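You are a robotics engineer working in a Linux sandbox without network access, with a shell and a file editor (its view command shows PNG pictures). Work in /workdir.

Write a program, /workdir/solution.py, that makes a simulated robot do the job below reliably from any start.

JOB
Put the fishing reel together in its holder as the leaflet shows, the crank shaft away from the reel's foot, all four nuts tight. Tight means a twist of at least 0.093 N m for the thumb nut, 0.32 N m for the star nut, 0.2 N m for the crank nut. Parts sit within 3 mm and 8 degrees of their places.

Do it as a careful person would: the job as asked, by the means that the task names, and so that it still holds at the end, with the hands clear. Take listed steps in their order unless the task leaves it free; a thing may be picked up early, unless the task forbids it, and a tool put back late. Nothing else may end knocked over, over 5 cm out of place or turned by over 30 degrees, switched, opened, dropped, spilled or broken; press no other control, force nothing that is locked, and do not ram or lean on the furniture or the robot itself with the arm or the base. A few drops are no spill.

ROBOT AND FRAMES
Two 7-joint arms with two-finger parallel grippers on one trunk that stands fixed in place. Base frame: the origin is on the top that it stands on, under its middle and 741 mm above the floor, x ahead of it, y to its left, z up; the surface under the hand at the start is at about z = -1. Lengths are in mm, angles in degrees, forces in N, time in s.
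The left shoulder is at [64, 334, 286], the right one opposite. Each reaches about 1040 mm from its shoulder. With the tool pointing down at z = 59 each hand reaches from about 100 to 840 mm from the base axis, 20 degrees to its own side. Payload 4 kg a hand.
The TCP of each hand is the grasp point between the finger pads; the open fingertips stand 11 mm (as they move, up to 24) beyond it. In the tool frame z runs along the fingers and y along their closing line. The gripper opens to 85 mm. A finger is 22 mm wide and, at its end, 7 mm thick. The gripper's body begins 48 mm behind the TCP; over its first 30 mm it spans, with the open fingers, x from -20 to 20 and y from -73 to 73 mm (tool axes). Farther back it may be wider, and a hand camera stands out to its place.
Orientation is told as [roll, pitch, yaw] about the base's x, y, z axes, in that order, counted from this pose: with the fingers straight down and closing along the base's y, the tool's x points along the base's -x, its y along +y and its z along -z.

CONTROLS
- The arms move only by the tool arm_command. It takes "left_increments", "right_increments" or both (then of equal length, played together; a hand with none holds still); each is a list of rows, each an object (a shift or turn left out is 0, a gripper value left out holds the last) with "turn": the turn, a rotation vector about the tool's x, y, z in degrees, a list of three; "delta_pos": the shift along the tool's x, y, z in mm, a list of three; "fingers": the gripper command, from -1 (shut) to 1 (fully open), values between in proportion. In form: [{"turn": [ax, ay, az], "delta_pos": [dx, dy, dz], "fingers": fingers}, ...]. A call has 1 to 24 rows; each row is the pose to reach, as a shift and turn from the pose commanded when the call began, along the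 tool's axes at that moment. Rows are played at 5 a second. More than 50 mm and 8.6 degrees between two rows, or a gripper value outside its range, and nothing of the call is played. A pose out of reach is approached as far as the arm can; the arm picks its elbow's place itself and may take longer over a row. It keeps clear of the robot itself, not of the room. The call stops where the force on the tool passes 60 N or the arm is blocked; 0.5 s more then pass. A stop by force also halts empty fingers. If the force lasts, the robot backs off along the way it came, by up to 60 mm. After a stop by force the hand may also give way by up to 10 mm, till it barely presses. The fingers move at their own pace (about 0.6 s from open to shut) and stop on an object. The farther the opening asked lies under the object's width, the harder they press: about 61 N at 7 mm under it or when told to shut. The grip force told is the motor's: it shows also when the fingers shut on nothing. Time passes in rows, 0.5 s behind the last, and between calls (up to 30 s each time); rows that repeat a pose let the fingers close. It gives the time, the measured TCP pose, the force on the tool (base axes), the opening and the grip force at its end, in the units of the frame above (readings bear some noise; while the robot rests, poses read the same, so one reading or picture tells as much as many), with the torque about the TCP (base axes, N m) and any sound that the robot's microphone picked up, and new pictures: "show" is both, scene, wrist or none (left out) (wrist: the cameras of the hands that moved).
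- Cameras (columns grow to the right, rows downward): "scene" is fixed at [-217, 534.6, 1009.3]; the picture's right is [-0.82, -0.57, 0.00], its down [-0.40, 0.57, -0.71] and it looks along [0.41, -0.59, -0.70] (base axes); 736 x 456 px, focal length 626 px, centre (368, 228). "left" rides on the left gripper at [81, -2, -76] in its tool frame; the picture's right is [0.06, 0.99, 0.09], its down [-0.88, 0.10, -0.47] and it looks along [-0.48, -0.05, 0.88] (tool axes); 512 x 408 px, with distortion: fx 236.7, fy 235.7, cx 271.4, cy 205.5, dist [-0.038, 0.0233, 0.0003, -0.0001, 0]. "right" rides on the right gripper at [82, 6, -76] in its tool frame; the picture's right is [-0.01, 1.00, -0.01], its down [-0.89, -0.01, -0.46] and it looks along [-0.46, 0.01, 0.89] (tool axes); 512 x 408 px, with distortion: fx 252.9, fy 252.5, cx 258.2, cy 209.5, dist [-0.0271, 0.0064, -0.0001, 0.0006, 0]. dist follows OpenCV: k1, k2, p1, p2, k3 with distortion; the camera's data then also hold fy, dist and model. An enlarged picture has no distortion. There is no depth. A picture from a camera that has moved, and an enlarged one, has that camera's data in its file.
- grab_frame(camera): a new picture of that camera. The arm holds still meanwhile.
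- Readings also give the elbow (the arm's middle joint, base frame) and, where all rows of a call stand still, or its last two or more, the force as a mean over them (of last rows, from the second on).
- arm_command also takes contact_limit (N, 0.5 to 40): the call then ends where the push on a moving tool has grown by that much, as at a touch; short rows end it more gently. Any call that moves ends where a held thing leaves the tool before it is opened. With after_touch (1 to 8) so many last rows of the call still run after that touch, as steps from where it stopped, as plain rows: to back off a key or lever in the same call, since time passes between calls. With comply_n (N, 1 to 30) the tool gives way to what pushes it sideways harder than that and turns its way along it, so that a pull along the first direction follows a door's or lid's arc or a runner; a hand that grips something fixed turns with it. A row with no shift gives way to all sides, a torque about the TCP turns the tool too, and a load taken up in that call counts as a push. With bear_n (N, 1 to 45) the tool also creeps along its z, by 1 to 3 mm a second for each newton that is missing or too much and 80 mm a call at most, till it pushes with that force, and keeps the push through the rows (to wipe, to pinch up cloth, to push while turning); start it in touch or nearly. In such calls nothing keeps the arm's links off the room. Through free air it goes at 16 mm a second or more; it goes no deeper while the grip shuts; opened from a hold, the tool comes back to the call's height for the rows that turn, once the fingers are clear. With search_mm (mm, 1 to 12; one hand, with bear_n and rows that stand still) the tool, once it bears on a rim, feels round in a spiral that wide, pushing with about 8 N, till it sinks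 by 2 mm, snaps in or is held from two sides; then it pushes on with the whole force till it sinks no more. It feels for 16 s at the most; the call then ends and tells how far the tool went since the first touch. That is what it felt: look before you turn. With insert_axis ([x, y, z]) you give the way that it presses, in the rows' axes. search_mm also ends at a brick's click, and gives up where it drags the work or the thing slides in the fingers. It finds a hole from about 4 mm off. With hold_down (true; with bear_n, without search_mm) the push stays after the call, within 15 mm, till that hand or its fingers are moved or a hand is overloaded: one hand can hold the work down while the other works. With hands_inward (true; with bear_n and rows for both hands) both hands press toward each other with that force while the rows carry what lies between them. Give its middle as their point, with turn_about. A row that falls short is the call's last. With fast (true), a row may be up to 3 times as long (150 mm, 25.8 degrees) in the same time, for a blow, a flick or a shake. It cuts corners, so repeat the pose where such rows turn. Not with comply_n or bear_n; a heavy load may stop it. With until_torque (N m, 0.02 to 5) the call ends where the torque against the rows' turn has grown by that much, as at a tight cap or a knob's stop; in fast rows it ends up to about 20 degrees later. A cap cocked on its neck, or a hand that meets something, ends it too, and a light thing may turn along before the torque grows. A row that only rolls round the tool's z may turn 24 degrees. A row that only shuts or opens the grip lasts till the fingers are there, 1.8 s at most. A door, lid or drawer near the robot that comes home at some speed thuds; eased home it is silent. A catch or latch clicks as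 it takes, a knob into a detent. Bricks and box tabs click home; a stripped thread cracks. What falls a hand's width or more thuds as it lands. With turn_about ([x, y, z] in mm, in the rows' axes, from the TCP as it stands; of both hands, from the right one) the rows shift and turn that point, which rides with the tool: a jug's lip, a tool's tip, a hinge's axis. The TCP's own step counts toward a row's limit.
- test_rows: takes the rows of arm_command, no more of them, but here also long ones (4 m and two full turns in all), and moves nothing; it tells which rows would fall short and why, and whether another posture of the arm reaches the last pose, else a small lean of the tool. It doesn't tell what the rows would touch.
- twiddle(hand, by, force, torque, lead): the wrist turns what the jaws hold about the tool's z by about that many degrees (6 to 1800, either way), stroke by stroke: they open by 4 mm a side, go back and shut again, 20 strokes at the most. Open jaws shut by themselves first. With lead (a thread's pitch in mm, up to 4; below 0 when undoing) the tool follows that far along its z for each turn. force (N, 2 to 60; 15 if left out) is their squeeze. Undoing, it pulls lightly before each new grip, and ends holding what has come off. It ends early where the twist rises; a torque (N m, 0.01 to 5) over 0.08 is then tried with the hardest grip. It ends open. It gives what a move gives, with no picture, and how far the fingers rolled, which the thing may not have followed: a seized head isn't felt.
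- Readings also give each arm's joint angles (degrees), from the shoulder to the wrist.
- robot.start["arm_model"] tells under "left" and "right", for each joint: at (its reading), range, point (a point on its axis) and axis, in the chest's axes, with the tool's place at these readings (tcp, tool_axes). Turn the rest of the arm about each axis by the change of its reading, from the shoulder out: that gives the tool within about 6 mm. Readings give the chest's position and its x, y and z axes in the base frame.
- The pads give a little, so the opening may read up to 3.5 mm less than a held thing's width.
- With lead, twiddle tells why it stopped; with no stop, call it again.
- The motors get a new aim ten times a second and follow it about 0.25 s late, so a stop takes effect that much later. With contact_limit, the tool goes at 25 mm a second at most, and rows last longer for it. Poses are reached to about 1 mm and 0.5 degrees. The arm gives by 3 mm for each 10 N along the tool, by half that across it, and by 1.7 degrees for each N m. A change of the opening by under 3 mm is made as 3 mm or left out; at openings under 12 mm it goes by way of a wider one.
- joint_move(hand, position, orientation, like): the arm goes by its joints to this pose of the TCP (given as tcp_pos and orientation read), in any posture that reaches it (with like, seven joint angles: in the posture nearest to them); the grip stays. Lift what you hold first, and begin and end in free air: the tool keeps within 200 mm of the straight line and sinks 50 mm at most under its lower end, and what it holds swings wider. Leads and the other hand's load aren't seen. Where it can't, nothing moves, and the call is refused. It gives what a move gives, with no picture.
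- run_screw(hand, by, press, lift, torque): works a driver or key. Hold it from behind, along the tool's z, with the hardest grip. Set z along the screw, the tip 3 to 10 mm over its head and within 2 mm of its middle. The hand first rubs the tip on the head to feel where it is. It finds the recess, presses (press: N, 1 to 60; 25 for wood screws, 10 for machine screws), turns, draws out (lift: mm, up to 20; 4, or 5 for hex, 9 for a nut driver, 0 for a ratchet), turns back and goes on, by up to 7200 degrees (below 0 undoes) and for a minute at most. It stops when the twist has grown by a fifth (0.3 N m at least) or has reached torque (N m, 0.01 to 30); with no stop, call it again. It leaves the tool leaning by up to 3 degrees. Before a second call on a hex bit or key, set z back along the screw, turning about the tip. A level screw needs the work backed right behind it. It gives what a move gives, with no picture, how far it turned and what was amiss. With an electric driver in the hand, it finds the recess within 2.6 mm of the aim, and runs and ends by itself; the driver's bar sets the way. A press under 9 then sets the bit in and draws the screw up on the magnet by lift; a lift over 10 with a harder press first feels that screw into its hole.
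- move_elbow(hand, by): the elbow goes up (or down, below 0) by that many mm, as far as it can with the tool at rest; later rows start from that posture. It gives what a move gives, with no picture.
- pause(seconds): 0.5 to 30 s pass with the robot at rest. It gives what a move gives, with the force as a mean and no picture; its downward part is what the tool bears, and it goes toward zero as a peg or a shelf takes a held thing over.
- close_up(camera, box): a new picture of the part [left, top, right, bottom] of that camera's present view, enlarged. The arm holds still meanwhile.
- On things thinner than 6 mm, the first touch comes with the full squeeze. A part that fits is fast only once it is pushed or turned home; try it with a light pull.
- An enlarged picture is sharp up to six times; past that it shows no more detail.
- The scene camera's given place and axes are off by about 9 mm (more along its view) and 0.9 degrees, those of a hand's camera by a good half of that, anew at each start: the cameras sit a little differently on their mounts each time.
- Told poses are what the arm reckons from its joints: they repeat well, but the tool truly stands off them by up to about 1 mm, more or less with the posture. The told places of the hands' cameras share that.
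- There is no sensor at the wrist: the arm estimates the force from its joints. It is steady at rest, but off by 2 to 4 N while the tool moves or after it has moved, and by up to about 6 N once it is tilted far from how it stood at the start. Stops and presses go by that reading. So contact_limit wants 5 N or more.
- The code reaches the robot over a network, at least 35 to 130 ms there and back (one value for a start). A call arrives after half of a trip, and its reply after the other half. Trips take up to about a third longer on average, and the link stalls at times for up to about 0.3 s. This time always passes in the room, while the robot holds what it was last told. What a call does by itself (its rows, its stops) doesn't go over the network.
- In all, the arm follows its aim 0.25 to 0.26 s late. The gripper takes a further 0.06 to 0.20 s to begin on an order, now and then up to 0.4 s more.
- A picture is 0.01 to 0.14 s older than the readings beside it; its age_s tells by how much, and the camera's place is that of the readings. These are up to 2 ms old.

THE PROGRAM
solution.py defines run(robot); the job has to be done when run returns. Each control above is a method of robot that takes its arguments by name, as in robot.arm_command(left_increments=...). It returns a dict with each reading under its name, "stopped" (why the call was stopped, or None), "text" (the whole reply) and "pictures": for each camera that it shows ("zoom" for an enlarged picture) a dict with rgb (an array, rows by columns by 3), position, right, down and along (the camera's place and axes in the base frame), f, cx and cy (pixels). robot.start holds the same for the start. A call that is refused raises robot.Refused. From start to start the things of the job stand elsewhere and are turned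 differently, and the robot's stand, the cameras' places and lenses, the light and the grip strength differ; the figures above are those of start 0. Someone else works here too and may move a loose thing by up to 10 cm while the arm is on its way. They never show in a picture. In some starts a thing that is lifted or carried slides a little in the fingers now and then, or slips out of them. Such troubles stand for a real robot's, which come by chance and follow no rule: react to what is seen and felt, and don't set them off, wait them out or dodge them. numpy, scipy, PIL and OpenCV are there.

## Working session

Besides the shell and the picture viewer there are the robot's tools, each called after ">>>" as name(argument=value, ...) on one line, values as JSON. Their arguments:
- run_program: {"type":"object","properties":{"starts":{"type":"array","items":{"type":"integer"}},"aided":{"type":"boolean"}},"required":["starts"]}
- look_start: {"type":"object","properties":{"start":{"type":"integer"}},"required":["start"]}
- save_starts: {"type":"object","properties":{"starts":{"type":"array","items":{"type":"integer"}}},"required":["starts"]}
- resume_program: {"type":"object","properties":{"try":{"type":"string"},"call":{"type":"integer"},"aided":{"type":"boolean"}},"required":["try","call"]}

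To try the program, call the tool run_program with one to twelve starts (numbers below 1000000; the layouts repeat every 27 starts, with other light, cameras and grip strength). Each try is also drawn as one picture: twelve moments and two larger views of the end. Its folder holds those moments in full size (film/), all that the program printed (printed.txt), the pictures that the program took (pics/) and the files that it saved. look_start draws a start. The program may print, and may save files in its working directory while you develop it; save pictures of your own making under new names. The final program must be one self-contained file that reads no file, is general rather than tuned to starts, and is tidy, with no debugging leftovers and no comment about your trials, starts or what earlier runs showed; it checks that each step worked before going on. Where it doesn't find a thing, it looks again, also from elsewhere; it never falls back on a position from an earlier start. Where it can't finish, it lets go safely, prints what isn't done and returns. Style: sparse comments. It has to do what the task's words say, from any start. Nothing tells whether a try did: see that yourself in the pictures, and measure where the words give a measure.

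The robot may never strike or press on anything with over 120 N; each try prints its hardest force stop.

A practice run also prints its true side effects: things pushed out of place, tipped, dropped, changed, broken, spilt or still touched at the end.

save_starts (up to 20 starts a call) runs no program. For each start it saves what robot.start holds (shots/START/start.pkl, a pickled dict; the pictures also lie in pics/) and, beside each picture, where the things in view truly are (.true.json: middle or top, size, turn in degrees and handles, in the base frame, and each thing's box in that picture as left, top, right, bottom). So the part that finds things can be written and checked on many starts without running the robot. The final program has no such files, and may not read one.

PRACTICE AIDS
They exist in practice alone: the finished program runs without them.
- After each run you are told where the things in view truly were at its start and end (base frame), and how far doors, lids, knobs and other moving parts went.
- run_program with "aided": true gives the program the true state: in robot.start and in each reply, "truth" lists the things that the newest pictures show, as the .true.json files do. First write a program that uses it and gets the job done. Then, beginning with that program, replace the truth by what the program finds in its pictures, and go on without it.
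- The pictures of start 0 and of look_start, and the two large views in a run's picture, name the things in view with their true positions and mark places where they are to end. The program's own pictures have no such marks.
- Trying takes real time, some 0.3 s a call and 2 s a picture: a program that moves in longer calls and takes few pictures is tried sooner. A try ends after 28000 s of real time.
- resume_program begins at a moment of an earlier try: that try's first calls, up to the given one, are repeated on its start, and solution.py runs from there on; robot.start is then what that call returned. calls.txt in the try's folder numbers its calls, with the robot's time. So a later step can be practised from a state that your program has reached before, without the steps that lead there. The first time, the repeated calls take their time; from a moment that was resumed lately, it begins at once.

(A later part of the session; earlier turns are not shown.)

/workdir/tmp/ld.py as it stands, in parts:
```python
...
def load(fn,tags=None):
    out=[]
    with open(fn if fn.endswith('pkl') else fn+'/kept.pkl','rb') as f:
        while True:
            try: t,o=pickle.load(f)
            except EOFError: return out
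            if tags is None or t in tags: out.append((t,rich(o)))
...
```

```bash
cd /workdir && cp -r src old/src_031 && cat src/f_bench.py src/i_handling.py src/j_assembly.py
```

```text
from e_arm import *  #DEV


# ---------------------------------------------------------------- moving about the bench

LOOKOUT, PARKED = 370, 410
MAST = Shape().solid(56, -15, 50).solid(44, 50, 92).box(-118, 70, -28, 28, 88, 112).solid(20, 100, 1200, (-8, 0))
COLUMN = Shape().solid(50.5, -300, 60).box(-52, 52, -52, 52, -300, -282)
SHOULDER = Shape().solid(60, -45, 100)
WALL = Shape().box(-1200, 1200, 110, 1500, 0, 1200)
OVER_REEL = Shape().solid(64, -140, 0)


class Bench:
    """What is known to stand on the bench, and safe ways for the arms among it."""

    def __init__(self, robot):
        self.robot = robot
        self.arms = [Arm(robot, "left"), Arm(robot, "right")]
        self.table = -4
        self.trunk = [Body(MAST, np.eye(4))] + [Body(COLUMN, pose(arm.shoulder)) for arm in self.arms]
        self.holder = self.leaflet = self.frame = None
        self.reel, self.loose, self.cartons = [], [], []
        self.cruise = LOOKOUT - 25

    def other(self, arm):
        return self.arms[arm is self.arms[0]]

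    @property
    def reel_top(self):
        return max(part.T[2, 3] + part.kind.height for part in self.reel)

    def on_reel(self, thing):
        return norm((thing.middle - self.frame[:3, 3]) * FLAT) < 62

    def bodies(self, without=()):
        known = self.trunk + self.loose + [self.holder]
        known += [Thing(part.kind, self.frame @ part.T) for part in self.reel if part not in without]
        known += [self.leaflet, Body(WALL, self.leaflet.T)] if self.leaflet else []
        return [body for body in known if body and body not in without]

    def obstacles(self, without=()):
        return self.bodies(without) + self.cartons

    def look(self, arm, point, radius, without=()):
        view = arm.look(point, radius)
        view.screens += self.bodies(without) + self.other(arm).links()
        return view

    def route(self, arm, goal, width):
        """A way to the goal that keeps well clear of everything, and the share of clearance that it lacks.
        A part is carried low over the bench for as much of the way as there is room."""
        a, b = arm.coordinates(arm.aim), arm.coordinates(goal)
        bodies = self.obstacles() + self.other(arm).links()
        bodies += [Body(OVER_REEL, self.frame @ up(self.reel_top))] if self.reel else []
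        ends = [arm.balls([arm.aim], arm.width, arm.load), arm.balls([goal], width, arm.load)]
        wanted = np.minimum(gaps(np.vstack(ends), bodies) - 2, 20)
        hang = max(c[2] - (balls[:, 2] - balls[:, 3]).min() for c, balls in zip((a, b), ends))
        low = self.table + self.cruise + hang
        level = max(a[2], b[2], low)

        def way(stops, floor=level):
            stops[:, 2] = stops[:, 2].clip(floor, max(level, 420))
            poses = arm.path([a, *stops, b], 30 if arm.load else 42) or [goal]
            balls = np.vstack([arm.balls(poses[:2], arm.width, arm.load), arm.balls(poses[1:] or poses, width, arm.load)])
            lack = (wanted - gaps(balls, bodies, 25)) / np.maximum(wanted, 3)
            strain = max(map(arm.strain, poses)) - max(1.03, arm.strain(arm.aim))
            return norm(lack.clip(0)) + (0.5 + strain) * (strain > 0), poses, stops

        best = (np.inf,)
        for share, rise in sorted(product((0.8, 0.6, 0.4, 0.2, 0), (0, 15, 45)), key=lambda p: p[1] - 60 * p[0]):
            if best[0] > 0.15 and arm.load and a[2] < low + rise < b[2] - 30:
                beside = np.r_[a[:2] + share * (b - a)[:2], b[2:]]
                stops = np.array([a, beside, beside, b])
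                stops[:2, 2] = low + rise
                best = min(best, way(stops, low), key=first)
        for (radius, lean), rise in product(((0, 1), (300, 1), (250, 0), (190, 0)), (0, 35, 70, 120, 190, 290)):
            if best[0] > 0.15:
                stops = np.array([a, a, b, b])
                stops[:, 2] = level + rise
                stops[1:3, 1] = radius or stops[1:3, 1]
                stops[1:3, 3:6] *= lean
                best = min(best, way(stops), key=first)
        for shake in np.random.default_rng(0).normal(size=(120, 4, 7)) * [3, 20, 20, 3, 3, 0, 12]:
            if best[0] > 0.15:
                best = min(best, way(best[2] + shake), key=first)
        return best[:2]

    def follow(self, arm, poses, width):
        """Goes along a way. Its ends and stretches near the robot itself are played as rows,
        the rest as moves of the joints, which keep the elbow up."""
        if len(poses) > 6:
            robot = self.trunk + self.other(arm).links()
            if not arm.play(poses[:2]):
                return False
            arm.straighten()
            poses = poses[2:]
            while len(poses) > 2 and not arm.stopped:
                hop = arm.hop(poses[:-2])
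                poses = poses[len(hop):]
                free = gaps(arm.balls([arm.aim] + hop, OPEN, arm.load), robot).min() > 20
                if not (free and arm.reach(hop[-1], arm.posture(hop[-1])) or arm.play(hop)):
                    return False
            if arm.stopped:
                return False
        return arm.play(poses, width)

    def travel(self, arm, goal, width=None):
        for _ in range(3):
            if width is not None and width < arm.width - 5:
                arm.grip(width)
            lack, poses = self.route(arm, goal, arm.width if width is None else width)
            if lack > .15: log('  tight route', arm.name, lack, arm.coordinates(arm.aim), arm.coordinates(goal))  #LOG
            if lack > 0.75:
                raise Trouble("no free way for the %s arm" % arm.name)
            if self.follow(arm, poses, width) and arm.line(goal, width=width, rest=True):
                return
            if arm.stopped:
                break
        raise Trouble("the %s arm was held up on its way" % arm.name)

    def park(self, arm, goal):
        """Keeps this arm folded up, away from the reel and from the other arm on its way to the goal."""
        def nearness(T):
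            distances = np.minimum(norm([(T - goal)[:2, 3], (T - self.frame)[:2, 3]], axis=1), (300, 450))
            return -distances @ (1, 0.5) - 4 * gaps(balls, arm.links(T), 90).min()

        def cost(T):
            return nearness(T) + abs(arm.coordinates(T)[:2] - (now[0], 0)) @ (0.25, 0.4) + 60 * (T[0, 3] < 0)

        other, now = self.other(arm), arm.coordinates(arm.aim)
        balls = other.balls([other.aim, goal @ up(80), *(goal @ rz(turn) for turn in range(0, 360, 90))], OPEN)
        bodies = self.obstacles() + other.links()
        spots = [arm.placed([arm.side * azimuth, radius, PARKED, 0, 0, 0, 0])
                 for azimuth, radius in product(range(-150, 151, 15), (235, 365))]
        for T in sorted(spots, key=cost):
            if abs(now[2] - PARKED) < 5 and nearness(arm.aim) < nearness(T) + 50:
                return
            if gaps(arm.balls([T], OPEN), bodies).min() > 30 and self.route(arm, T, OPEN)[0] < 0.6:
                return self.travel(arm, T, OPEN)

    def send(self, arm, goal, width=None):
        """Makes room for the arm and takes it to the goal."""
        self.park(self.other(arm), goal)
        self.travel(arm, goal, width)
from h_grasps import *  #DEV


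# ---------------------------------------------------------------- taking and putting down

class Handler(Planner):
    def approach(self, grasp):
        """Goes over the part and looks at it and its neighbours; None if it is not quite where it was."""
        arm, thing = grasp.arm, grasp.thing
        self.send(arm, grasp.poses(thing.T)[2], max(grasp.opening, 45))
        seen, view = self.examine(arm, thing.kind, thing.T, 14, [thing])
        moved = norm(change(grasp.poses(thing.T)[0], grasp.poses(seen.T)[0]))
        log('  hover', seen.score, change(thing.T, seen.T)); snap('hover' + thing.kind.name, view, [(seen.shape, seen.T)])  #LOG
        if seen.score < LIKELY:
            self.loose.remove(thing)
            self.find(thing.kind, thing.middle)
            return None
        if slant(inv(thing.T) @ seen.T) > 15:
            self.failed.append((arm, grasp.poses(thing.T)[0]))
            thing.T, thing.certain = seen.T, False
            return None
        thing.T, thing.score = seen.T, max(seen.score, thing.score)
        others = [t for t in self.loose if t is not thing]
        for other, gap in zip(others, gaps(arm.balls(grasp.poses(thing.T)[:1], grasp.opening), others)):
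            if gap < 12:
                again, _ = self.examine(arm, other.kind, other.T, 8, [other])
                other.T = again.T if again.score > SURE else other.T
        return view if moved < 12 and self.rate(grasp) < grasp.cost + 2 else None

    def pinpoint(self, thing, views):
        """The part's pose from close views and from what it rests on."""
        kind = thing.kind
        lean = 0.3 if kind.rests_at(slant(thing.T)) else 4
        T = refine(views, [kind.shape], thing.T, (2, 2, 1.5, lean, lean, 4), (3, 1.5, 0.7), kind.middle)
        skin = apply(T, kind.shape.skin)
        gap = (skin[:, 2] - self.ground(skin, [thing])).min()
        log('  gap', gap)  #LOG
        T = up(-0.7 * gap * (abs(gap) < 3)) @ T
        return refine(views, [kind.shape], T, (2, 2, 0.02, lean, lean, 4), (1.5, 0.7, 0.5), kind.middle)

    def pick(self, grasp, first_view):
        arm, thing, kind = grasp.arm, grasp.thing, grasp.thing.kind
        if not arm.line(grasp.poses(thing.T)[1], width=grasp.opening, rest=True, contact_limit=12):
            raise Trouble("the hand did not get to the " + kind.name)
        view = self.look(arm, thing.middle, kind.extent + 5, [thing])
        T = self.pinpoint(thing, [first_view, view])
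        log('  over', likeness(view, kind.shape, T), change(thing.T, T), 'z', T[2, 3] - self.table, truly(kind, T)); snap('over' + kind.name, view, [(kind.shape, T)])  #LOG
        if likeness(view, kind.shape, T) < FAINT:
            raise Trouble("the %s has moved" % kind.name)
        thing.T = T
        at, over, _ = grasp.poses(T)
        arm.line(over @ up(3), 4, rest=True)
        if arm.feel(at, 3):
            if (inv(at) @ arm.T)[2, 3] < -2.5:
                raise Trouble("the fingers met something beside the " + kind.name)
            arm.rise(1)
        arm.grip(0)
        arm.grip(0)
        if not -4 < arm.width - grasp.hold.width < 3.5:
            raise Trouble("the fingers missed the " + kind.name)
        self.loose.remove(thing)
        arm.load, arm.load_seen, arm.grasp = Thing(kind, inv(arm.T) @ T), None, grasp
        self.measure_load(arm)

    def measure_load(self, arm):
        """Follows the part in the fingers by how its picture has changed since it was taken."""
        kind, pinched = arm.load.kind, arm.grasp.hold.middle
        if not arm.holds():
            raise Trouble("the %s slipped out" % kind.name)
        view = self.look(arm, apply(arm.T, arm.load.middle), kind.extent + 7)

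        def moved(H, x):
            return nudge(H @ pinched, np.array(x)) @ inv(pinched)

        def fitted(H, spread, reaches):
            H = moved(H, fit([(view, kind.shape)], lambda x: [view.tool @ moved(H, x)], spread, reaches)[0])
            return Thing(kind, H, likeness(view, kind.shape, view.tool @ H))

        free, last = (1.5, 0.4, 2, 0.7, 2, 2), arm.load_seen
        if not last:
            before = arm.load.T  #LOG
            arm.load = fitted(arm.load.T, (0.4, 1, 0.1, 1, 0.5, 3), (2, 1, 0.5))
            arm.load_seen = fitted(arm.load.T, free, (1, 0.5, 0.5))
            log('  gripped', arm.width, arm.load.score, change(before @ pinched, arm.load.T @ pinched), 'bias', change(arm.load.T @ pinched, arm.load_seen.T @ pinched), 'at', (arm.load.T @ pinched)[:3, 3]); snap('grip' + kind.name, view, [(kind.shape, view.tool @ arm.load.T)])  #LOG
            return
        seen, usual = fitted(last.T, free, (1, 0.5)), arm.load.score
        if seen.score < 0.8 * usual:
            tries = [fitted(moved(last.T, (x, 0, z, 0, turn, 0)), (2, 0.4, 3, 1, 6, 4), (3, 2, 1, 0.5))
                     for x, z, turn in product((-3, 0, 3), (-3, 0, 3, 7), (-10, 0, 10))]
            seen = max([seen] + [t for t in tries if t.score > seen.score + 0.1], key=scoring)
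        log('  in hand', arm.width, seen.score, change(last.T @ pinched, seen.T @ pinched), truly(kind, view.tool @ arm.load.T))  #LOG
        if seen.score < 0.7 * usual or norm(change(last.T @ pinched, seen.T @ pinched)) > 1.5: log('  SLID', kind.name, seen.score, usual, change(last.T @ pinched, seen.T @ pinched)); snap('slid' + kind.name, view, [(kind.shape, view.tool @ seen.T)])  #LOG
        if seen.score > 0.6 * usual and norm(change(last.T @ pinched, seen.T @ pinched) * [2, 2, 2, 1, 1, 1]) > 1.2:
            arm.load.T, arm.load_seen = seen.T @ inv(last.T) @ arm.load.T, seen

    def withdraw(self, arm):
        """Lifts the hand, and what it holds, straight up out of the reel."""
        local = apply(inv(self.frame), arm.balls([arm.aim], arm.width, arm.load)[:, :3])
        depth = self.reel_top + 10 - local[norm(local[:, :2], axis=1) < 62, 2].min(initial=np.inf)
        if depth > 2 and not arm.rise(depth):
            raise Trouble("the hand is caught in the reel")

    def release(self, arm, opening):
        arm.load = None
        arm.grip(opening)

    def set_down(self, arm):
        grasp, kind = arm.grasp, arm.load.kind
        place = self.resting_place(grasp, arm.load.T)
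        self.failed.append((arm, place @ inv(arm.load.T)))
        self.send(arm, up(25) @ place @ inv(arm.load.T))
        self.failed.pop()
        self.measure_load(arm)
        T = place @ inv(arm.load.T)
        if not arm.feel(up(5) @ T, 4):
            arm.feel(up(-8) @ T, 1)
        log('  set down', six(inv(place) @ arm.T @ arm.load.T), place[:3, 3], grasp.later)  #LOG
        thing = Thing(kind, pose((arm.T @ arm.load.T - place)[:3, 3] * FLAT) @ place, SURE + 0.01)
        self.release(arm, grasp.hold.width + 20)
        arm.rise(45)
        if grasp.later or kind is SPOOL:
            self.find(kind, thing.middle)
        else:
            thing.certain = True
            self.loose.append(thing)

    def fetch(self, step):
        """Takes a part for this step in a grasp that serves for fitting it."""
        self.moves, self.cruise = 0, 10 + max(kind.height for kind in self.wanted)
        for _ in range(10):
            if not self.find(step.kind):
                raise Trouble("no %s was found" % step.kind.name)
            grasp = self.plan(step)
            arm, thing = grasp.arm, grasp.thing
            log(' plan', arm.name, thing.kind.name, thing.middle, 'slant', slant(thing.T), 'spin', grasp.spin, 'tilt', grasp.tilt, 'later', grasp.later, 'open', grasp.opening, 'cost', grasp.cost, 'relay' if grasp.seat is None else '')  #LOG
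            try:
                view = self.approach(grasp)
                if not view:
                    continue
                self.pick(grasp, view)
            except Trouble as trouble:
                print("Trying anew: %s." % trouble)
                log('  TROUBLE', trouble)  #LOG
                at, _, back = grasp.poses(thing.T)
                self.failed.append((arm, at))
                if norm(change(arm.T, at)[:3]) < 100:
                    self.release(arm, grasp.opening)
                    arm.line(back, rest=True)
                self.review(thing.middle)
                continue
            if not arm.rise(22):
                raise Trouble("the %s did not come up" % thing.kind.name)
            if grasp.seat is not None:
                return arm
            self.set_down(arm)
            self.moves += 1
        raise Trouble("the %s could not be picked up" % step.kind.name)

    def recover(self, arm):
        """Puts down what the hand still holds, or looks for what it has lost."""
        if not arm.load:
            return
        kind = arm.load.kind
        try:
            arm.grip(0)
            if arm.holds():
                self.withdraw(arm)
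                return self.set_down(arm)
        except Trouble as trouble:
            print("Letting go: %s." % trouble)
            log('  TROUBLE in recovery', trouble)  #LOG
            if arm.holds():
                arm.feel(up(self.table - arm.aim[2, 3]) @ arm.aim, 4)
        last = apply(arm.T, arm.load.middle)
        self.release(arm, arm.grasp.hold.width + 8)
        self.withdraw(arm)
        self.find(kind, last)
from i_handling import *  #DEV


# ---------------------------------------------------------------- putting the reel together

class Step:
    """A part goes on at height entry and comes to rest at seat. A nut is then screwed
    down by six turns of its pitch, and tightened to twist (N m)."""

    def __init__(self, kind, at, entry, seat, yaw=0, pitch=0, twist=0):
        self.kind, self.at, self.entry, self.seat, self.yaw = kind, at, entry, seat, yaw
        self.pitch, self.twist = pitch, twist
        self.home, self.width = seat - 6 * pitch, kind.holds[0].width
        self.opening = 56 if kind is STAR_NUT else self.width + 9


STEPS = [
    Step(PILLAR, ROD_A, 96, 20), Step(PILLAR, ROD_B, 96, 20), Step(PILLAR, PIN, 34, 20),
    Step(SPOOL, (0, 0), 18, 7.8),
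    Step(PLATE, (0, 0), 96, 60.4),
    Step(SMALL_GEAR, (0, 0), 78, 66, yaw=15), Step(LARGE_GEAR, SHAFT, 124, 66, yaw=90),
    Step(COLLAR, SHAFT, 124, 74.8),
    Step(COVER, (0, 0), 96, 65.7),
    Step(THUMB_NUT, ROD_A, 96, 88, pitch=0.8, twist=0.35), Step(THUMB_NUT, ROD_B, 96, 88, pitch=0.8, twist=0.35),
    Step(STAR_NUT, SHAFT, 124, 101.5, pitch=1.25, twist=0.8),
    Step(CRANK, SHAFT, 124, 106),
    Step(CRANK_NUT, SHAFT, 124, 121.5, pitch=1.25, twist=0.5),
]
OFFSETS = [0 * Z, 0 * Z, *1.1 * heading(np.array([0, 180, 90, 270])), *2 * heading(np.arange(0, 360, 60))]


def room(arm):
    """How far the wrist can still turn clockwise."""
    return arm.coordinates(arm.aim)[6] + STROKE


class Fitter(Handler):
    def measure_reel(self, arm):
        """Follows the reel, which has some play in its holder."""
        view = self.look(arm, apply(self.frame, 0.5 * self.reel_top * Z), 72, self.reel)
        view.screens += [Body(arm.load.shape, view.tool @ arm.load.T)] if arm.load else []
        parts = [part for part in self.reel if part.kind in (FRAME, PLATE, COVER)]
        pairs = [(view.behind([Body(p.shape, self.frame @ p.T) for p in self.reel if p is not part]), part.shape)
                 for part in parts]
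        results = []
        for yaw in (0, 4, -4, 8, -8):
            results.append(fit(pairs, lambda x: [nudge(self.frame, x) @ part.T for part in parts],
                               (1, 1, 0.3, 0.05, 0.05, 2), (2.5, 1.2, 0.7), (0, 0, 0, 0, 0, yaw)))
            if results[-1][1] > 0.6:
                break
        x, quality = max(results, key=lambda result: result[1])
        log('  reel', x, quality, truly(FRAME, nudge(self.frame, x)))  #LOG
        if quality < 0.4: snap('reel', view, [(p.shape, nudge(self.frame, x) @ p.T) for p in parts])  #LOG
        if quality > 0.3:
            self.frame = nudge(self.frame, x)

    def axis(self, step):
        """Where the step's rod or shaft stands, in the frame's axes."""
        plates = [part.T for part in self.reel if part.kind is PLATE and (step.at == SHAFT or step.kind is SMALL_GEAR)]
        return apply(plates[0] if plates else np.eye(4), (*step.at, 0)) * FLAT

    def insert(self, arm, step, seat):
        """Lowers the part onto its seat, feeling round for the way in if it meets a rim."""
        def held(height, offset=0 * Z):
            return pose(offset) @ self.frame @ up(height + arm.sag) @ seat @ inv(arm.load.T)

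        self.send(arm, held(self.reel_top + 14))
        for attempt, offset in enumerate(OFFSETS):
            for height in (step.entry + 8, step.entry + 3):
                self.measure_load(arm)
                self.measure_reel(arm)
                if not arm.line(held(height, offset), 6, rest=True):
                    raise Trouble("the %s did not get over its place" % step.kind.name)
            log('  aimed', six(inv(self.frame @ seat) @ arm.T @ arm.load.T))  #LOG
            legs = [(step.entry - 5, 1), (step.seat + 4, 3)] if step.entry > step.seat + 12 else []
            for height, pace in legs + [(step.seat - 6, 1)]:
                if arm.feel(held(height, offset), pace):
                    break
            self.measure_load(arm)
            proud = (inv(self.frame) @ arm.T @ arm.load.T)[2, 3] - step.seat - arm.sag
            log('  down', proud, 'sag', arm.sag, six(inv(self.frame @ seat) @ arm.T @ arm.load.T), arm.force)  #LOG
            if -4.5 < proud < min(3.5, 0.65 * (step.entry - step.seat) + 0.15 * attempt):
                arm.sag += 0.4 * np.clip(proud, -2, 2)
                return
            log('  RETRY', proud)  #LOG
            arm.line(held(step.entry + 8, offset), 5, rest=True)
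        raise Trouble("the %s did not go on" % step.kind.name)

    def start_thread(self, arm):
        """Turns the nut about its own axis, with a light push, so that its thread takes."""
        pivot, before = pose(apply(arm.aim, arm.load.middle)), room(arm)
        arm.play([up(-min(angle / 40, 1.5)) @ pivot @ rz(-angle) @ inv(pivot) @ arm.aim
                  for angle in np.arange(8, before, 8)], until_torque=0.4)
        log('   started', before - room(arm), arm.twist, arm.force, (inv(self.frame) @ arm.T @ arm.load.T)[:3, 3])  #LOG
        return before - room(arm)

    def regrip(self, arm, step, width):
        """Opens, turns the wrist back and takes the nut again. Gives the twist that is read without a load."""
        self.release(arm, step.opening)
        idle = arm.twist
        arm.roll(-60 * ((2 * STROKE + 10 - room(arm)) // 60))
        place = self.working_pose(step, 0, step.home + arm.sag)[:3, 3]
        place += self.frame[:3, :3] @ (self.axis(step) - (*step.at, 0))
        arm.line(tool(place, bearing(-arm.aim[:, 0])), 4, rest=True)
        idle = (idle + arm.twist) / 2
        arm.grip(width)
        return idle

    def run_down(self, arm, step, turned):
        while turned < 1980:
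            self.regrip(arm, step, step.width - 3)
            before = room(arm)
            arrived = arm.roll(min(before, 2000 - turned), until_torque=0.3)
            turned += max(before - room(arm), 20)
            log('   stroke', turned, arrived, arm.twist, arm.width, arm.force, arm.joints[2])  #LOG
            if not arrived and arm.twist > 0.25:
                return

    def tighten(self, arm, step):
        """Turns the nut on in small steps with the hardest grip. True once the twist is reached, or the nut
        stands so fast that the pads ride over its knurl, which works the jaws open and shut."""
        idle, felt, ripples = [self.regrip(arm, step, 0)], [], []
        while len(felt) < 100 and arm.width > step.width - 3.5:
            lack = step.twist - np.mean(felt[-3:] or 0)
            if lack < 0 and len(felt) >= 3 or sum(ripples[-14:]) > 4:
                return True
            if room(arm) < 5:
                idle.append(self.regrip(arm, step, 0))
            turn, before = np.clip(20 * min(lack, step.twist - np.mean(felt[-1:] or 0)) / step.twist, 2, 14), arm.width
            arm.play(2 * [arm.aim @ rz(turn)])
            felt.append(arm.twist - np.mean(idle))
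            ripples.append(abs(arm.width - before) > 0.15)
            log('   turn', turn, felt[-1], np.mean(idle), arm.force, arm.width)  #LOG
        return False

    def return_to(self, step, nut):
        """Brings a hand down round a nut that sits on its thread, and gives that arm."""
        yaws = bearing(nut.T[:, 0]) + np.array(step.kind.holds[0].spins)
        _, arm, yaw = min(((self.mounting_cost(arm, step, yaw), arm, yaw) for arm in self.arms for yaw in yaws), key=first)
        self.send(arm, self.working_pose(step, yaw, self.reel_top + 25), step.opening)
        self.measure_reel(arm)
        arm.line(self.working_pose(step, yaw, self.reel_top + 18), rest=True)
        if arm.feel(self.working_pose(step, yaw, step.seat), 3):
            arm.rise(30)
            raise Trouble("the fingers did not get round the " + step.kind.name)
        return arm

    def inspect(self, arm, step, seat):
        """Lets go of the part and gives it as it is seen in its place, in the frame's axes, or else None."""
        kind = step.kind
        self.release(arm, step.opening)
        arm.rise(max(self.reel_top, step.seat + kind.height) + 16 + tip(arm.width) - (inv(self.frame) @ arm.aim)[2, 3])
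        arm.grip(60)
        for turn in (0, 70, 70):
            if turn:
                c = arm.coordinates(arm.aim)
                self.travel(arm, arm.placed([*c[:6], wrap(c[6] + turn, 240)]))
            self.measure_reel(arm)
            view = self.look(arm, apply(self.frame @ up(step.home) @ seat, kind.middle), kind.extent + 9)
            for T in (up(height) @ seat for height in np.arange(step.home, step.seat + 2, 2.5)):
                seen = locate([view], kind, self.frame @ T, 1.5)
                part = Thing(kind, inv(self.frame) @ seen.T, likeness(view, kind.shape, seen.T))
                twisted = kind.period >= 180 and abs(wrap(bearing(part.T[:, 0]), kind.period)) > 6
                log('  seen', part.score, change(T, part.T), truly(kind, seen.T)); snap('seen' + kind.name, view, [(kind.shape, seen.T)])  #LOG
                if part.score > LIKELY and norm(change(T, part.T)[:3]) < 2.5 and not twisted:
                    return part
        log('  UNSEEN')  #LOG
        return None

    def secure(self, arm, step, seat):
        """Screws the part down if it is a nut. Gives the part as it is then seen, and whether it was felt to sit."""
        part, felt = None, arm.holds()
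        try:
            if felt and step.twist:
                self.run_down(arm, step, self.start_thread(arm))
                felt = self.tighten(arm, step)
            part = self.inspect(arm, step, seat)
            for _ in range(2):
                if part and step.twist and not felt:
                    arm = self.return_to(step, part)
                    self.run_down(arm, step, 0)
                    felt = self.tighten(arm, step)
                    part = self.inspect(arm, step, seat)
        except Trouble as trouble:
            print("While checking the %s: %s." % (step.kind.name, trouble))
            log('  TROUBLE in secure', trouble)  #LOG
        return part, felt

    def mount(self, step):
        arm, kind = self.fetch(step), step.kind
        seat = pose(self.axis(step)) @ arm.grasp.seat
        try:
            self.insert(arm, step, seat)
        except Trouble:
            arm.grip(0)
            if arm.holds() or norm((arm.T @ arm.load.T - self.frame @ seat)[:2, 3]) > 8:
                raise
            log('  TROUBLE: slipped over its place')  #LOG
        part, felt = self.secure(arm, step, seat)
        self.reel.append(part or Thing(kind, up(step.home) @ seat))
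        if not part:
            self.find(kind, self.frame[:3, 3])
            if not felt or self.missing(kind) <= 0:
                self.reel.pop()
                raise Trouble("the %s is not in its place" % kind.name)
        elif step.twist and not felt:
            print("The %s did not come tight." % kind.name)
        self.wanted.remove(kind)

    def assemble(self, todo):
        attempts = 0
        while todo:
            log('STEP', len(STEPS) - len(todo), todo[0].kind.name); checkpoint(self, todo)  #LOG
            try:
                self.mount(todo[0])
                del todo[0]
                attempts = 0
            except Trouble as trouble:
                log('  TROUBLE', trouble)  #LOG
                for arm in self.arms:
                    self.recover(arm)
                attempts += 1
                if attempts == 8:
                    raise
                print("Trying anew: %s." % trouble)

    def stand_back(self):
        for arm in sorted(self.arms, key=lambda arm: arm.T[2, 3]):
            try:
                self.withdraw(arm)
                self.park(arm, self.other(arm).aim)
            except Trouble as trouble:
                print("Not folded up: %s." % trouble)


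def run(robot):
    robot = Counted(robot)  #LOG
    todo = list(STEPS)
    fitter = Fitter(robot, [BLOCK] + [step.kind for step in STEPS])
    try:
        fitter.survey()
        fitter.assemble(todo)
    except Trouble as trouble:
        print("Stopped: %s. Not fitted: %s." % (trouble, ", ".join(step.kind.name for step in todo)))
    if fitter.reel:
        fitter.stand_back()
    finish()  #LOG
```

>>> run_program(starts=[103,97,84,90,91,95,100,105], aided=true)

```text
start 103: the program ran to its end; ended at 1723 s after 1165 calls; force stops 0; side effects: none; picture: runs/031_start103/film.png
truly, at the start (base frame, mm): spacer pillar middle [361.0, -48.0, 18.0], turned -120.0 degrees; spacer pillar middle [279.0, 150.0, 18.0], turned 81.0 degrees; spacer pillar middle [228.0, -148.0, 18.0], turned 81.0 degrees; line spool middle [256.0, 195.0, 33.0], turned 41.0 degrees; bridge plate middle [519.0, -147.0, 30.0], turned -95.0 degrees; small gear middle [490.0, -396.0, 4.0], turned 156.0 degrees; large gear middle [314.0, 58.0, 3.0], turned 55.0 degrees; drag collar middle [211.0, -381.0, 8.0], turned -58.0 degrees; gear cover middle [316.0, -535.0, 12.0], turned -43.0 degrees; double crank middle [226.0, -224.0, 14.0], turned 179.0 degrees; thumb nut middle [252.0, -301.0, 5.0], turned 50.0 degrees; thumb nut middle [286.0, 20.0, 5.0], turned 35.0 degrees; star nut middle [460.0, -283.0, 4.0], turned -144.0 degrees; crank nut middle [529.0, -290.0, 7.0], turned 10.0 degrees; spool block middle [508.0, 29.0, 11.0], turned -72.0 degrees; float carton middle [692.0, 250.0, 83.0], turned -86.0 degrees
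truly, at the end (base frame, mm): spacer pillar middle [369.0, -215.0, 54.0], turned -141.0 degrees; spacer pillar middle [333.0, -173.0, 54.0], turned -45.0 degrees; line spool middle [372.0, -176.0, 57.0], turned 52.0 degrees; bridge plate middle [372.0, -176.0, 106.0], turned -95.0 degrees; large gear middle [348.0, -175.0, 84.0], turned -9.0 degrees; drag collar middle [348.0, -175.0, 98.0], turned -78.0 degrees; gear cover middle [372.0, -176.0, 93.0], turned -95.0 degrees; double crank middle [349.0, -175.0, 135.0], turned -94.0 degrees; thumb nut middle [369.0, -215.0, 105.0], turned 100.0 degrees; thumb nut middle [375.0, -137.0, 105.0], turned 93.0 degrees; star nut middle [348.0, -175.0, 114.0], turned 49.0 degrees; crank nut middle [348.0, -175.0, 136.0], turned 114.0 degrees

start 97: the program ran to its end; ended at 1889 s after 1271 calls; force stops 0; side effects: none; picture: runs/031_start97/film.png
truly, at the start (base frame, mm): spacer pillar middle [431.0, -34.0, 11.0], turned 148.0 degrees; spacer pillar middle [465.0, -197.0, 11.0], turned -141.0 degrees; spacer pillar middle [256.0, -447.0, 11.0], turned -77.0 degrees; line spool middle [366.0, -48.0, 30.0], turned -89.0 degrees; bridge plate middle [221.0, -19.0, 23.0], turned -114.0 degrees; small gear middle [180.0, -368.0, -3.0], turned -58.0 degrees; large gear middle [489.0, -213.0, -5.0], turned -139.0 degrees; drag collar middle [173.0, -209.0, 0.0], turned 62.0 degrees; gear cover middle [466.0, -321.0, 4.0], turned -65.0 degrees; double crank middle [459.0, -542.0, 6.0], turned -88.0 degrees; thumb nut middle [244.0, -420.0, -2.0], turned 44.0 degrees; thumb nut middle [328.0, -184.0, -2.0], turned -81.0 degrees; star nut middle [145.0, -534.0, -3.0], turned 75.0 degrees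; crank nut middle [334.0, -488.0, -1.0], turned 152.0 degrees; leaflet middle [644.0, -204.0, 123.0], turned -83.0 degrees; float carton middle [609.0, 201.0, 41.0], turned -77.0 degrees
truly, at the end (base frame, mm): spacer pillar middle [317.0, -272.0, 47.0], turned 74.0 degrees; spacer pillar middle [319.0, -349.0, 47.0], turned -124.0 degrees; spacer pillar middle [279.0, -311.0, 47.0], turned -15.0 degrees; line spool middle [318.0, -310.0, 50.0], turned 137.0 degrees; bridge plate middle [318.0, -311.0, 99.0], turned -89.0 degrees; large gear middle [295.0, -311.0, 77.0], turned 172.0 degrees; drag collar middle [295.0, -311.0, 91.0], turned 124.0 degrees; gear cover middle [318.0, -310.0, 86.0], turned -88.0 degrees; double crank middle [295.0, -311.0, 128.0], turned 91.0 degrees; thumb nut middle [319.0, -349.0, 97.0], turned -97.0 degrees; thumb nut middle [317.0, -271.0, 98.0], turned -125.0 degrees; star nut middle [294.0, -311.0, 106.0], turned 80.0 degrees; crank nut middle [294.0, -311.0, 129.0], turned 158.0 degrees
Trying anew: the thumb nut has moved.

start 84: the program ran to its end; ended at 1632 s after 1177 calls; force stops 0; side effects: none; picture: runs/031_start84/film.png
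truly, at the start (base frame, mm): spacer pillar middle [432.0, 293.0, 16.0], turned -55.0 degrees; spacer pillar middle [570.0, -33.0, 16.0], turned 174.0 degrees; spacer pillar middle [514.0, -125.0, 16.0], turned 147.0 degrees; line spool middle [208.0, 127.0, 31.0], turned -41.0 degrees; bridge plate middle [117.0, -33.0, 28.0], turned 16.0 degrees; small gear middle [479.0, -344.0, 2.0], turned 158.0 degrees; large gear middle [370.0, 285.0, 1.0], turned -70.0 degrees; drag collar middle [454.0, -190.0, 6.0], turned -138.0 degrees; gear cover middle [380.0, -342.0, 10.0], turned -132.0 degrees; double crank middle [527.0, -253.0, 12.0], turned -77.0 degrees; thumb nut middle [496.0, -75.0, 3.0], turned -128.0 degrees; thumb nut middle [551.0, -119.0, 3.0], turned 46.0 degrees; star nut middle [515.0, 68.0, 2.0], turned -5.0 degrees; crank nut middle [285.0, -266.0, 5.0], turned 76.0 degrees; reel frame middle [372.0, -44.0, 60.0], turned -89.0 degrees; leaflet middle [705.0, -66.0, 129.0], turned -87.0 degrees
truly, at the end (base frame, mm): spacer pillar middle [328.0, -41.0, 52.0], turned -102.0 degrees; spacer pillar middle [366.0, -80.0, 52.0], turned 141.0 degrees; spacer pillar middle [368.0, -3.0, 52.0], turned 178.0 degrees; line spool middle [367.0, -42.0, 55.0], turned -35.0 degrees; bridge plate middle [368.0, -42.0, 104.0], turned -92.0 degrees; large gear middle [344.0, -41.0, 82.0], turned -134.0 degrees; drag collar middle [343.0, -41.0, 96.0], turned -155.0 degrees; gear cover middle [367.0, -42.0, 91.0], turned -91.0 degrees; double crank middle [343.0, -42.0, 133.0], turned 88.0 degrees; thumb nut middle [366.0, -81.0, 103.0], turned -88.0 degrees; thumb nut middle [368.0, -3.0, 103.0], turned 116.0 degrees; star nut middle [344.0, -41.0, 112.0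], turned 4.0 degrees; crank nut middle [344.0, -41.0, 134.0], turned 169.0 degrees
Trying anew: the right arm was held up on its way.

start 90: the program ran to its end; ended at 1749 s after 1586 calls; force stops 0; side effects: none; picture: runs/031_start90/film.png
truly, at the start (base frame, mm): spacer pillar middle [443.0, -89.0, 12.0], turned -162.0 degrees; spacer pillar middle [482.0, 56.0, 12.0], turned -97.0 degrees; spacer pillar middle [489.0, 239.0, 12.0], turned 121.0 degrees; line spool middle [450.0, -203.0, 27.0], turned 140.0 degrees; bridge plate middle [381.0, 345.0, 24.0], turned -16.0 degrees; small gear middle [218.0, 198.0, -2.0], turned 77.0 degrees; large gear middle [120.0, -236.0, -3.0], turned -59.0 degrees; drag collar middle [195.0, -105.0, 2.0], turned -24.0 degrees; gear cover middle [391.0, -369.0, 6.0], turned -75.0 degrees; double crank middle [258.0, -171.0, 8.0], turned 47.0 degrees; thumb nut middle [525.0, 55.0, -1.0], turned 83.0 degrees; thumb nut middle [261.0, 92.0, -1.0], turned 82.0 degrees; star nut middle [459.0, 9.0, -2.0], turned 88.0 degrees; crank nut middle [343.0, 96.0, 1.0], turned -64.0 degrees; leaflet middle [661.0, 64.0, 125.0], turned -80.0 degrees; fishing line carton middle [718.0, -491.0, 32.0], turned -91.0 degrees
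truly, at the end (base frame, mm): spacer pillar middle [180.0, -81.0, 32.0], turned 172.0 degrees; spacer pillar middle [235.0, -77.0, 32.0], turned -124.0 degrees; spacer pillar middle [176.0, -26.0, 32.0], turned 96.0 degrees; line spool middle [206.0, -51.0, 35.0], turned -105.0 degrees; bridge plate middle [173.0, 37.0, 24.0], turned -90.0 degrees; small gear middle [218.0, 198.0, -2.0], turned 77.0 degrees; large gear middle [120.0, -236.0, -3.0], turned -59.0 degrees; drag collar middle [194.0, -109.0, 2.0], turned -22.0 degrees; gear cover middle [391.0, -369.0, 6.0], turned -75.0 degrees; double crank middle [258.0, -171.0, 8.0], turned 47.0 degrees; thumb nut middle [525.0, 55.0, -1.0], turned 83.0 degrees; thumb nut middle [261.0, 92.0, -1.0], turned 82.0 degrees; star nut middle [459.0, 9.0, -2.0], turned 88.0 degrees; crank nut middle [343.0, 96.0, 1.0], turned -64.0 degrees
Trying anew: the bridge plate did not go on.
Trying anew: the bridge plate did not go on.
Trying anew: the bridge plate did not go on.
Trying anew: the bridge plate did not go on.
Trying anew: the bridge plate did not go on.
Trying anew: the bridge plate did not go on.
Trying anew: the bridge plate did not go on.
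Stopped: the bridge plate did not go on. Not fitted: bridge plate, small gear, large gear, drag collar, gear cover, thumb nut, thumb nut, star nut, crank, crank nut.

start 91: the program ran to its end; ended at 1617 s after 1099 calls; force stops 0; side effects: none; picture: runs/031_start91/film.png
truly, at the start (base frame, mm): spacer pillar middle [371.0, -341.0, 35.0], turned -148.0 degrees; spacer pillar middle [483.0, -93.0, 19.0], turned -35.0 degrees; spacer pillar middle [549.0, -351.0, 19.0], turned 73.0 degrees; line spool middle [195.0, -146.0, 34.0], turned 86.0 degrees; bridge plate middle [210.0, 22.0, 31.0], turned 16.0 degrees; small gear middle [399.0, -541.0, 5.0], turned 145.0 degrees; large gear middle [532.0, -311.0, 4.0], turned -73.0 degrees; drag collar middle [352.0, -655.0, 9.0], turned -36.0 degrees; gear cover middle [480.0, -400.0, 13.0], turned 178.0 degrees; double crank middle [540.0, -514.0, 15.0], turned -91.0 degrees; thumb nut middle [352.0, -131.0, 6.0], turned 133.0 degrees; thumb nut middle [250.0, -197.0, 6.0], turned 105.0 degrees; star nut middle [307.0, -420.0, 5.0], turned -121.0 degrees; crank nut middle [518.0, -190.0, 8.0], turned 164.0 degrees; leaflet middle [706.0, -170.0, 132.0], turned -90.0 degrees; spool block middle [413.0, -67.0, 12.0], turned -77.0 degrees
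truly, at the end (base frame, mm): spacer pillar middle [375.0, -232.0, 55.0], turned -28.0 degrees; spacer pillar middle [376.0, -309.0, 55.0], turned -48.0 degrees; spacer pillar middle [336.0, -272.0, 55.0], turned 45.0 degrees; line spool middle [375.0, -271.0, 58.0], turned 75.0 degrees; bridge plate middle [376.0, -271.0, 107.0], turned -89.0 degrees; large gear middle [351.0, -271.0, 86.0], turned -90.0 degrees; drag collar middle [352.0, -271.0, 99.0], turned 22.0 degrees; gear cover middle [376.0, -270.0, 94.0], turned -89.0 degrees; double crank middle [351.0, -271.0, 136.0], turned 92.0 degrees; thumb nut middle [376.0, -310.0, 106.0], turned 101.0 degrees; thumb nut middle [375.0, -232.0, 106.0], turned 116.0 degrees; star nut middle [352.0, -271.0, 115.0], turned -163.0 degrees; crank nut middle [352.0, -271.0, 137.0], turned -103.0 degrees
Trying anew: the drag collar has moved.

start 95: the program ran to its end; ended at 1726 s after 1142 calls; force stops 0; side effects: none; picture: runs/031_start95/film.png
truly, at the start (base frame, mm): spacer pillar middle [336.0, 101.0, 11.0], turned -62.0 degrees; spacer pillar middle [503.0, 127.0, 11.0], turned -81.0 degrees; spacer pillar middle [461.0, 249.0, 11.0], turned -65.0 degrees; line spool middle [167.0, 244.0, 26.0], turned -114.0 degrees; bridge plate middle [377.0, 333.0, 23.0], turned 59.0 degrees; small gear middle [357.0, 121.0, -3.0], turned 49.0 degrees; large gear middle [425.0, 19.0, -5.0], turned 2.0 degrees; drag collar middle [-80.0, -84.0, 0.0], turned -131.0 degrees; gear cover middle [78.0, -125.0, 4.0], turned -143.0 degrees; double crank middle [359.0, -58.0, 6.0], turned 145.0 degrees; thumb nut middle [388.0, 39.0, -2.0], turned -139.0 degrees; thumb nut middle [74.0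, 76.0, -2.0], turned 49.0 degrees; star nut middle [113.0, 178.0, -3.0], turned 29.0 degrees; crank nut middle [115.0, -246.0, -1.0], turned 73.0 degrees; leaflet middle [462.0, -216.0, 123.0], turned -133.0 degrees; spool block middle [496.0, 194.0, 4.0], turned -173.0 degrees
truly, at the end (base frame, mm): spacer pillar middle [228.0, 82.0, 47.0], turned -81.0 degrees; spacer pillar middle [283.0, 78.0, 47.0], turned -54.0 degrees; spacer pillar middle [225.0, 26.0, 47.0], turned -38.0 degrees; line spool middle [254.0, 52.0, 50.0], turned -72.0 degrees; bridge plate middle [253.0, 52.0, 98.0], turned -138.0 degrees; small gear middle [253.0, 52.0, 78.0], turned -43.0 degrees; drag collar middle [237.0, 70.0, 91.0], turned 15.0 degrees; gear cover middle [254.0, 53.0, 86.0], turned -138.0 degrees; double crank middle [237.0, 69.0, 128.0], turned -139.0 degrees; thumb nut middle [283.0, 78.0, 98.0], turned -72.0 degrees; thumb nut middle [225.0, 26.0, 97.0], turned 90.0 degrees; star nut middle [237.0, 70.0, 106.0], turned 142.0 degrees; crank nut middle [237.0, 70.0, 129.0], turned 8.0 degrees; fishing line carton middle [138.0, -519.0, 31.0], turned -120.0 degrees

start 100: the program ran to its end; ended at 1681 s after 1134 calls; force stops 0; side effects: none; picture: runs/031_start100/film.png
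truly, at the start (base frame, mm): spacer pillar middle [330.0, 345.0, 18.0], turned 24.0 degrees; spacer pillar middle [434.0, 50.0, 18.0], turned 172.0 degrees; spacer pillar middle [361.0, -75.0, 18.0], turned 67.0 degrees; line spool middle [523.0, 83.0, 33.0], turned -48.0 degrees; bridge plate middle [500.0, 367.0, 30.0], turned 159.0 degrees; small gear middle [407.0, 186.0, 4.0], turned 20.0 degrees; large gear middle [292.0, -238.0, 3.0], turned -36.0 degrees; drag collar middle [180.0, -141.0, 8.0], turned 94.0 degrees; gear cover middle [62.0, 189.0, 12.0], turned 120.0 degrees; double crank middle [211.0, -26.0, 14.0], turned 28.0 degrees; thumb nut middle [433.0, -12.0, 5.0], turned -23.0 degrees; thumb nut middle [348.0, 385.0, 5.0], turned 36.0 degrees; star nut middle [265.0, 261.0, 4.0], turned -151.0 degrees; crank nut middle [188.0, 76.0, 7.0], turned 75.0 degrees; leaflet middle [595.0, -95.0, 131.0], turned -137.0 degrees; spool block middle [591.0, 195.0, 11.0], turned -125.0 degrees
truly, at the end (base frame, mm): spacer pillar middle [293.0, 132.0, 54.0], turned -158.0 degrees; spacer pillar middle [290.0, 77.0, 54.0], turned 170.0 degrees; spacer pillar middle [348.0, 130.0, 54.0], turned 95.0 degrees; line spool middle [320.0, 103.0, 57.0], turned 24.0 degrees; bridge plate middle [319.0, 103.0, 106.0], turned -137.0 degrees; small gear middle [320.0, 103.0, 86.0], turned -43.0 degrees; drag collar middle [303.0, 121.0, 99.0], turned 121.0 degrees; gear cover middle [319.0, 104.0, 94.0], turned -138.0 degrees; double crank middle [304.0, 120.0, 136.0], turned 38.0 degrees; thumb nut middle [348.0, 129.0, 105.0], turned 80.0 degrees; thumb nut middle [291.0, 77.0, 105.0], turned -78.0 degrees; star nut middle [303.0, 121.0, 114.0], turned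 -97.0 degrees; crank nut middle [303.0, 121.0, 137.0], turned 158.0 degrees; fishing line carton middle [206.0, -456.0, 78.0], turned -141.0 degrees

start 105: the program ran to its end; ended at 1867 s after 1281 calls; force stops 0; side effects: none; picture: runs/031_start105/film.png
truly, at the start (base frame, mm): spacer pillar middle [291.0, 239.0, 31.0], turned 143.0 degrees; spacer pillar middle [481.0, 469.0, 15.0], turned -164.0 degrees; spacer pillar middle [266.0, 295.0, 15.0], turned 83.0 degrees; bridge plate middle [199.0, 462.0, 27.0], turned 69.0 degrees; large gear middle [383.0, -187.0, 0.0], turned 151.0 degrees; drag collar middle [452.0, 197.0, 5.0], turned -24.0 degrees; gear cover middle [265.0, -89.0, 9.0], turned 94.0 degrees; double crank middle [493.0, -67.0, 11.0], turned -101.0 degrees; thumb nut middle [454.0, 95.0, 2.0], turned -79.0 degrees; thumb nut middle [200.0, 276.0, 2.0], turned 51.0 degrees; star nut middle [504.0, 388.0, 1.0], turned -105.0 degrees; crank nut middle [296.0, 17.0, 4.0], turned 170.0 degrees; reel frame middle [324.0, 172.0, 59.0], turned -93.0 degrees; spool block middle [402.0, 417.0, 8.0], turned -96.0 degrees; leaflet middle [643.0, 172.0, 128.0], turned -93.0 degrees; float carton middle [655.0, 583.0, 80.0], turned -123.0 degrees
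truly, at the end (base frame, mm): spacer pillar middle [323.0, 213.0, 51.0], turned 153.0 degrees; spacer pillar middle [280.0, 178.0, 51.0], turned 41.0 degrees; spacer pillar middle [315.0, 135.0, 51.0], turned 63.0 degrees; line spool middle [318.0, 174.0, 54.0], turned 96.0 degrees; bridge plate middle [319.0, 174.0, 103.0], turned -96.0 degrees; drag collar middle [295.0, 177.0, 95.0], turned -15.0 degrees; gear cover middle [319.0, 174.0, 90.0], turned -95.0 degrees; double crank middle [294.0, 176.0, 132.0], turned -97.0 degrees; thumb nut middle [323.0, 213.0, 102.0], turned 1.0 degrees; thumb nut middle [315.0, 135.0, 102.0], turned 90.0 degrees; star nut middle [295.0, 177.0, 111.0], turned -13.0 degrees; crank nut middle [295.0, 177.0, 133.0], turned -92.0 degrees
```

View /workdir/runs/031_start90/film.png

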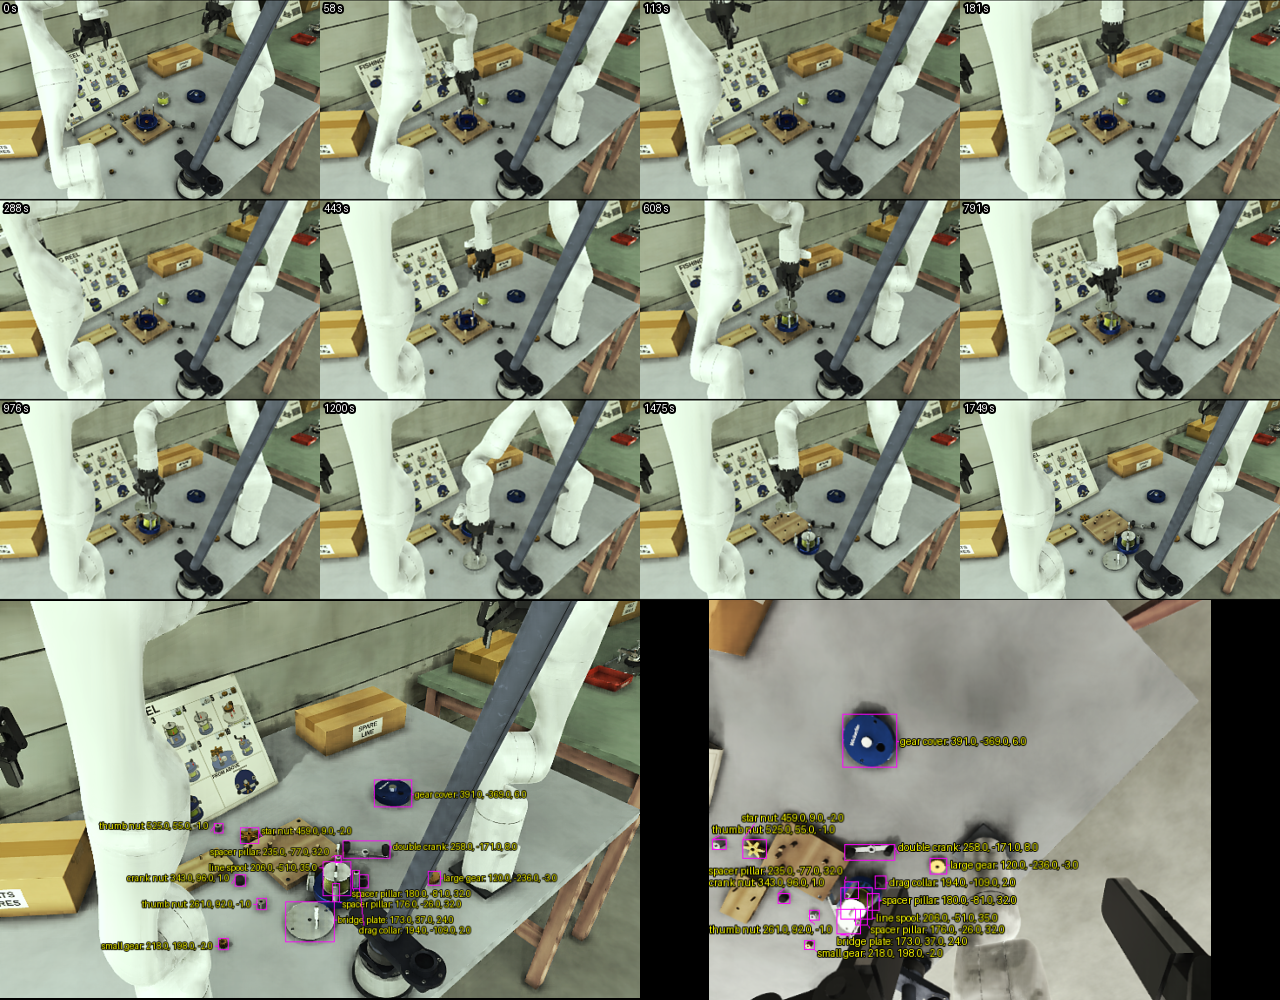

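```bash
cd /workdir && python3 tmp/st.py 031_start90 | cut -c1-220 | head -40; ls runs/031_start90 | head -30; python3 - <<'E'
import json
for s in (9,):
    import glob
    for f in glob.glob('shots/%d/pics/*true.json'%s):
        d=json.load(open(f))
        for t in (d if isinstance(d,list) else d.get('things',d)):
            if any(k in str(t.get('name','')) for k in ('frame','holder')): print(f,t)
E
```

```text
031_start90 4 bridge plate@389 1272s: L0 L1 retry35.94 retry35.79 retry36.39 retry36.22 retry35.78 retry36.15 retry35.99 retry36.12 retry36.22 retry36.67 retry36.11 retry34.59 !not_go_on R0 retry36.5 retry36.88 retry36.6
calls.txt
film
film.png
log.txt
pics
printed.txt
snaps
solution.py
state_1111.pkl
state_1251.pkl
state_1407.pkl
state_238.pkl
state_277.pkl
state_312.pkl
state_345.pkl
state_389.pkl
state_544.pkl
state_696.pkl
state_836.pkl
state_974.pkl
shots/9/pics/000_scene.true.json {'name': 'reel frame', 'centre': [357.0, -43.0, 56.0], 'size': [94.0, 104.0, 96.0], 'yaw': -85.0, 'tilt': 0, 'foot_top_z': [8.0, 104.0], 'box': [351, 155, 390, 203]}
shots/9/pics/000_right.true.json {'name': 'reel frame', 'centre': [357.0, -43.0, 56.0], 'size': [94.0, 104.0, 96.0], 'yaw': -85.0, 'tilt': 0, 'foot_top_z': [8.0, 104.0], 'box': [384, 136, 491, 213]}
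shots/9/pics/000_left.true.json {'name': 'reel frame', 'centre': [357.0, -43.0, 56.0], 'size': [94.0, 104.0, 96.0], 'yaw': -85.0, 'tilt': 0, 'foot_top_z': [8.0, 104.0], 'box': [159, 29, 238, 117]}
```

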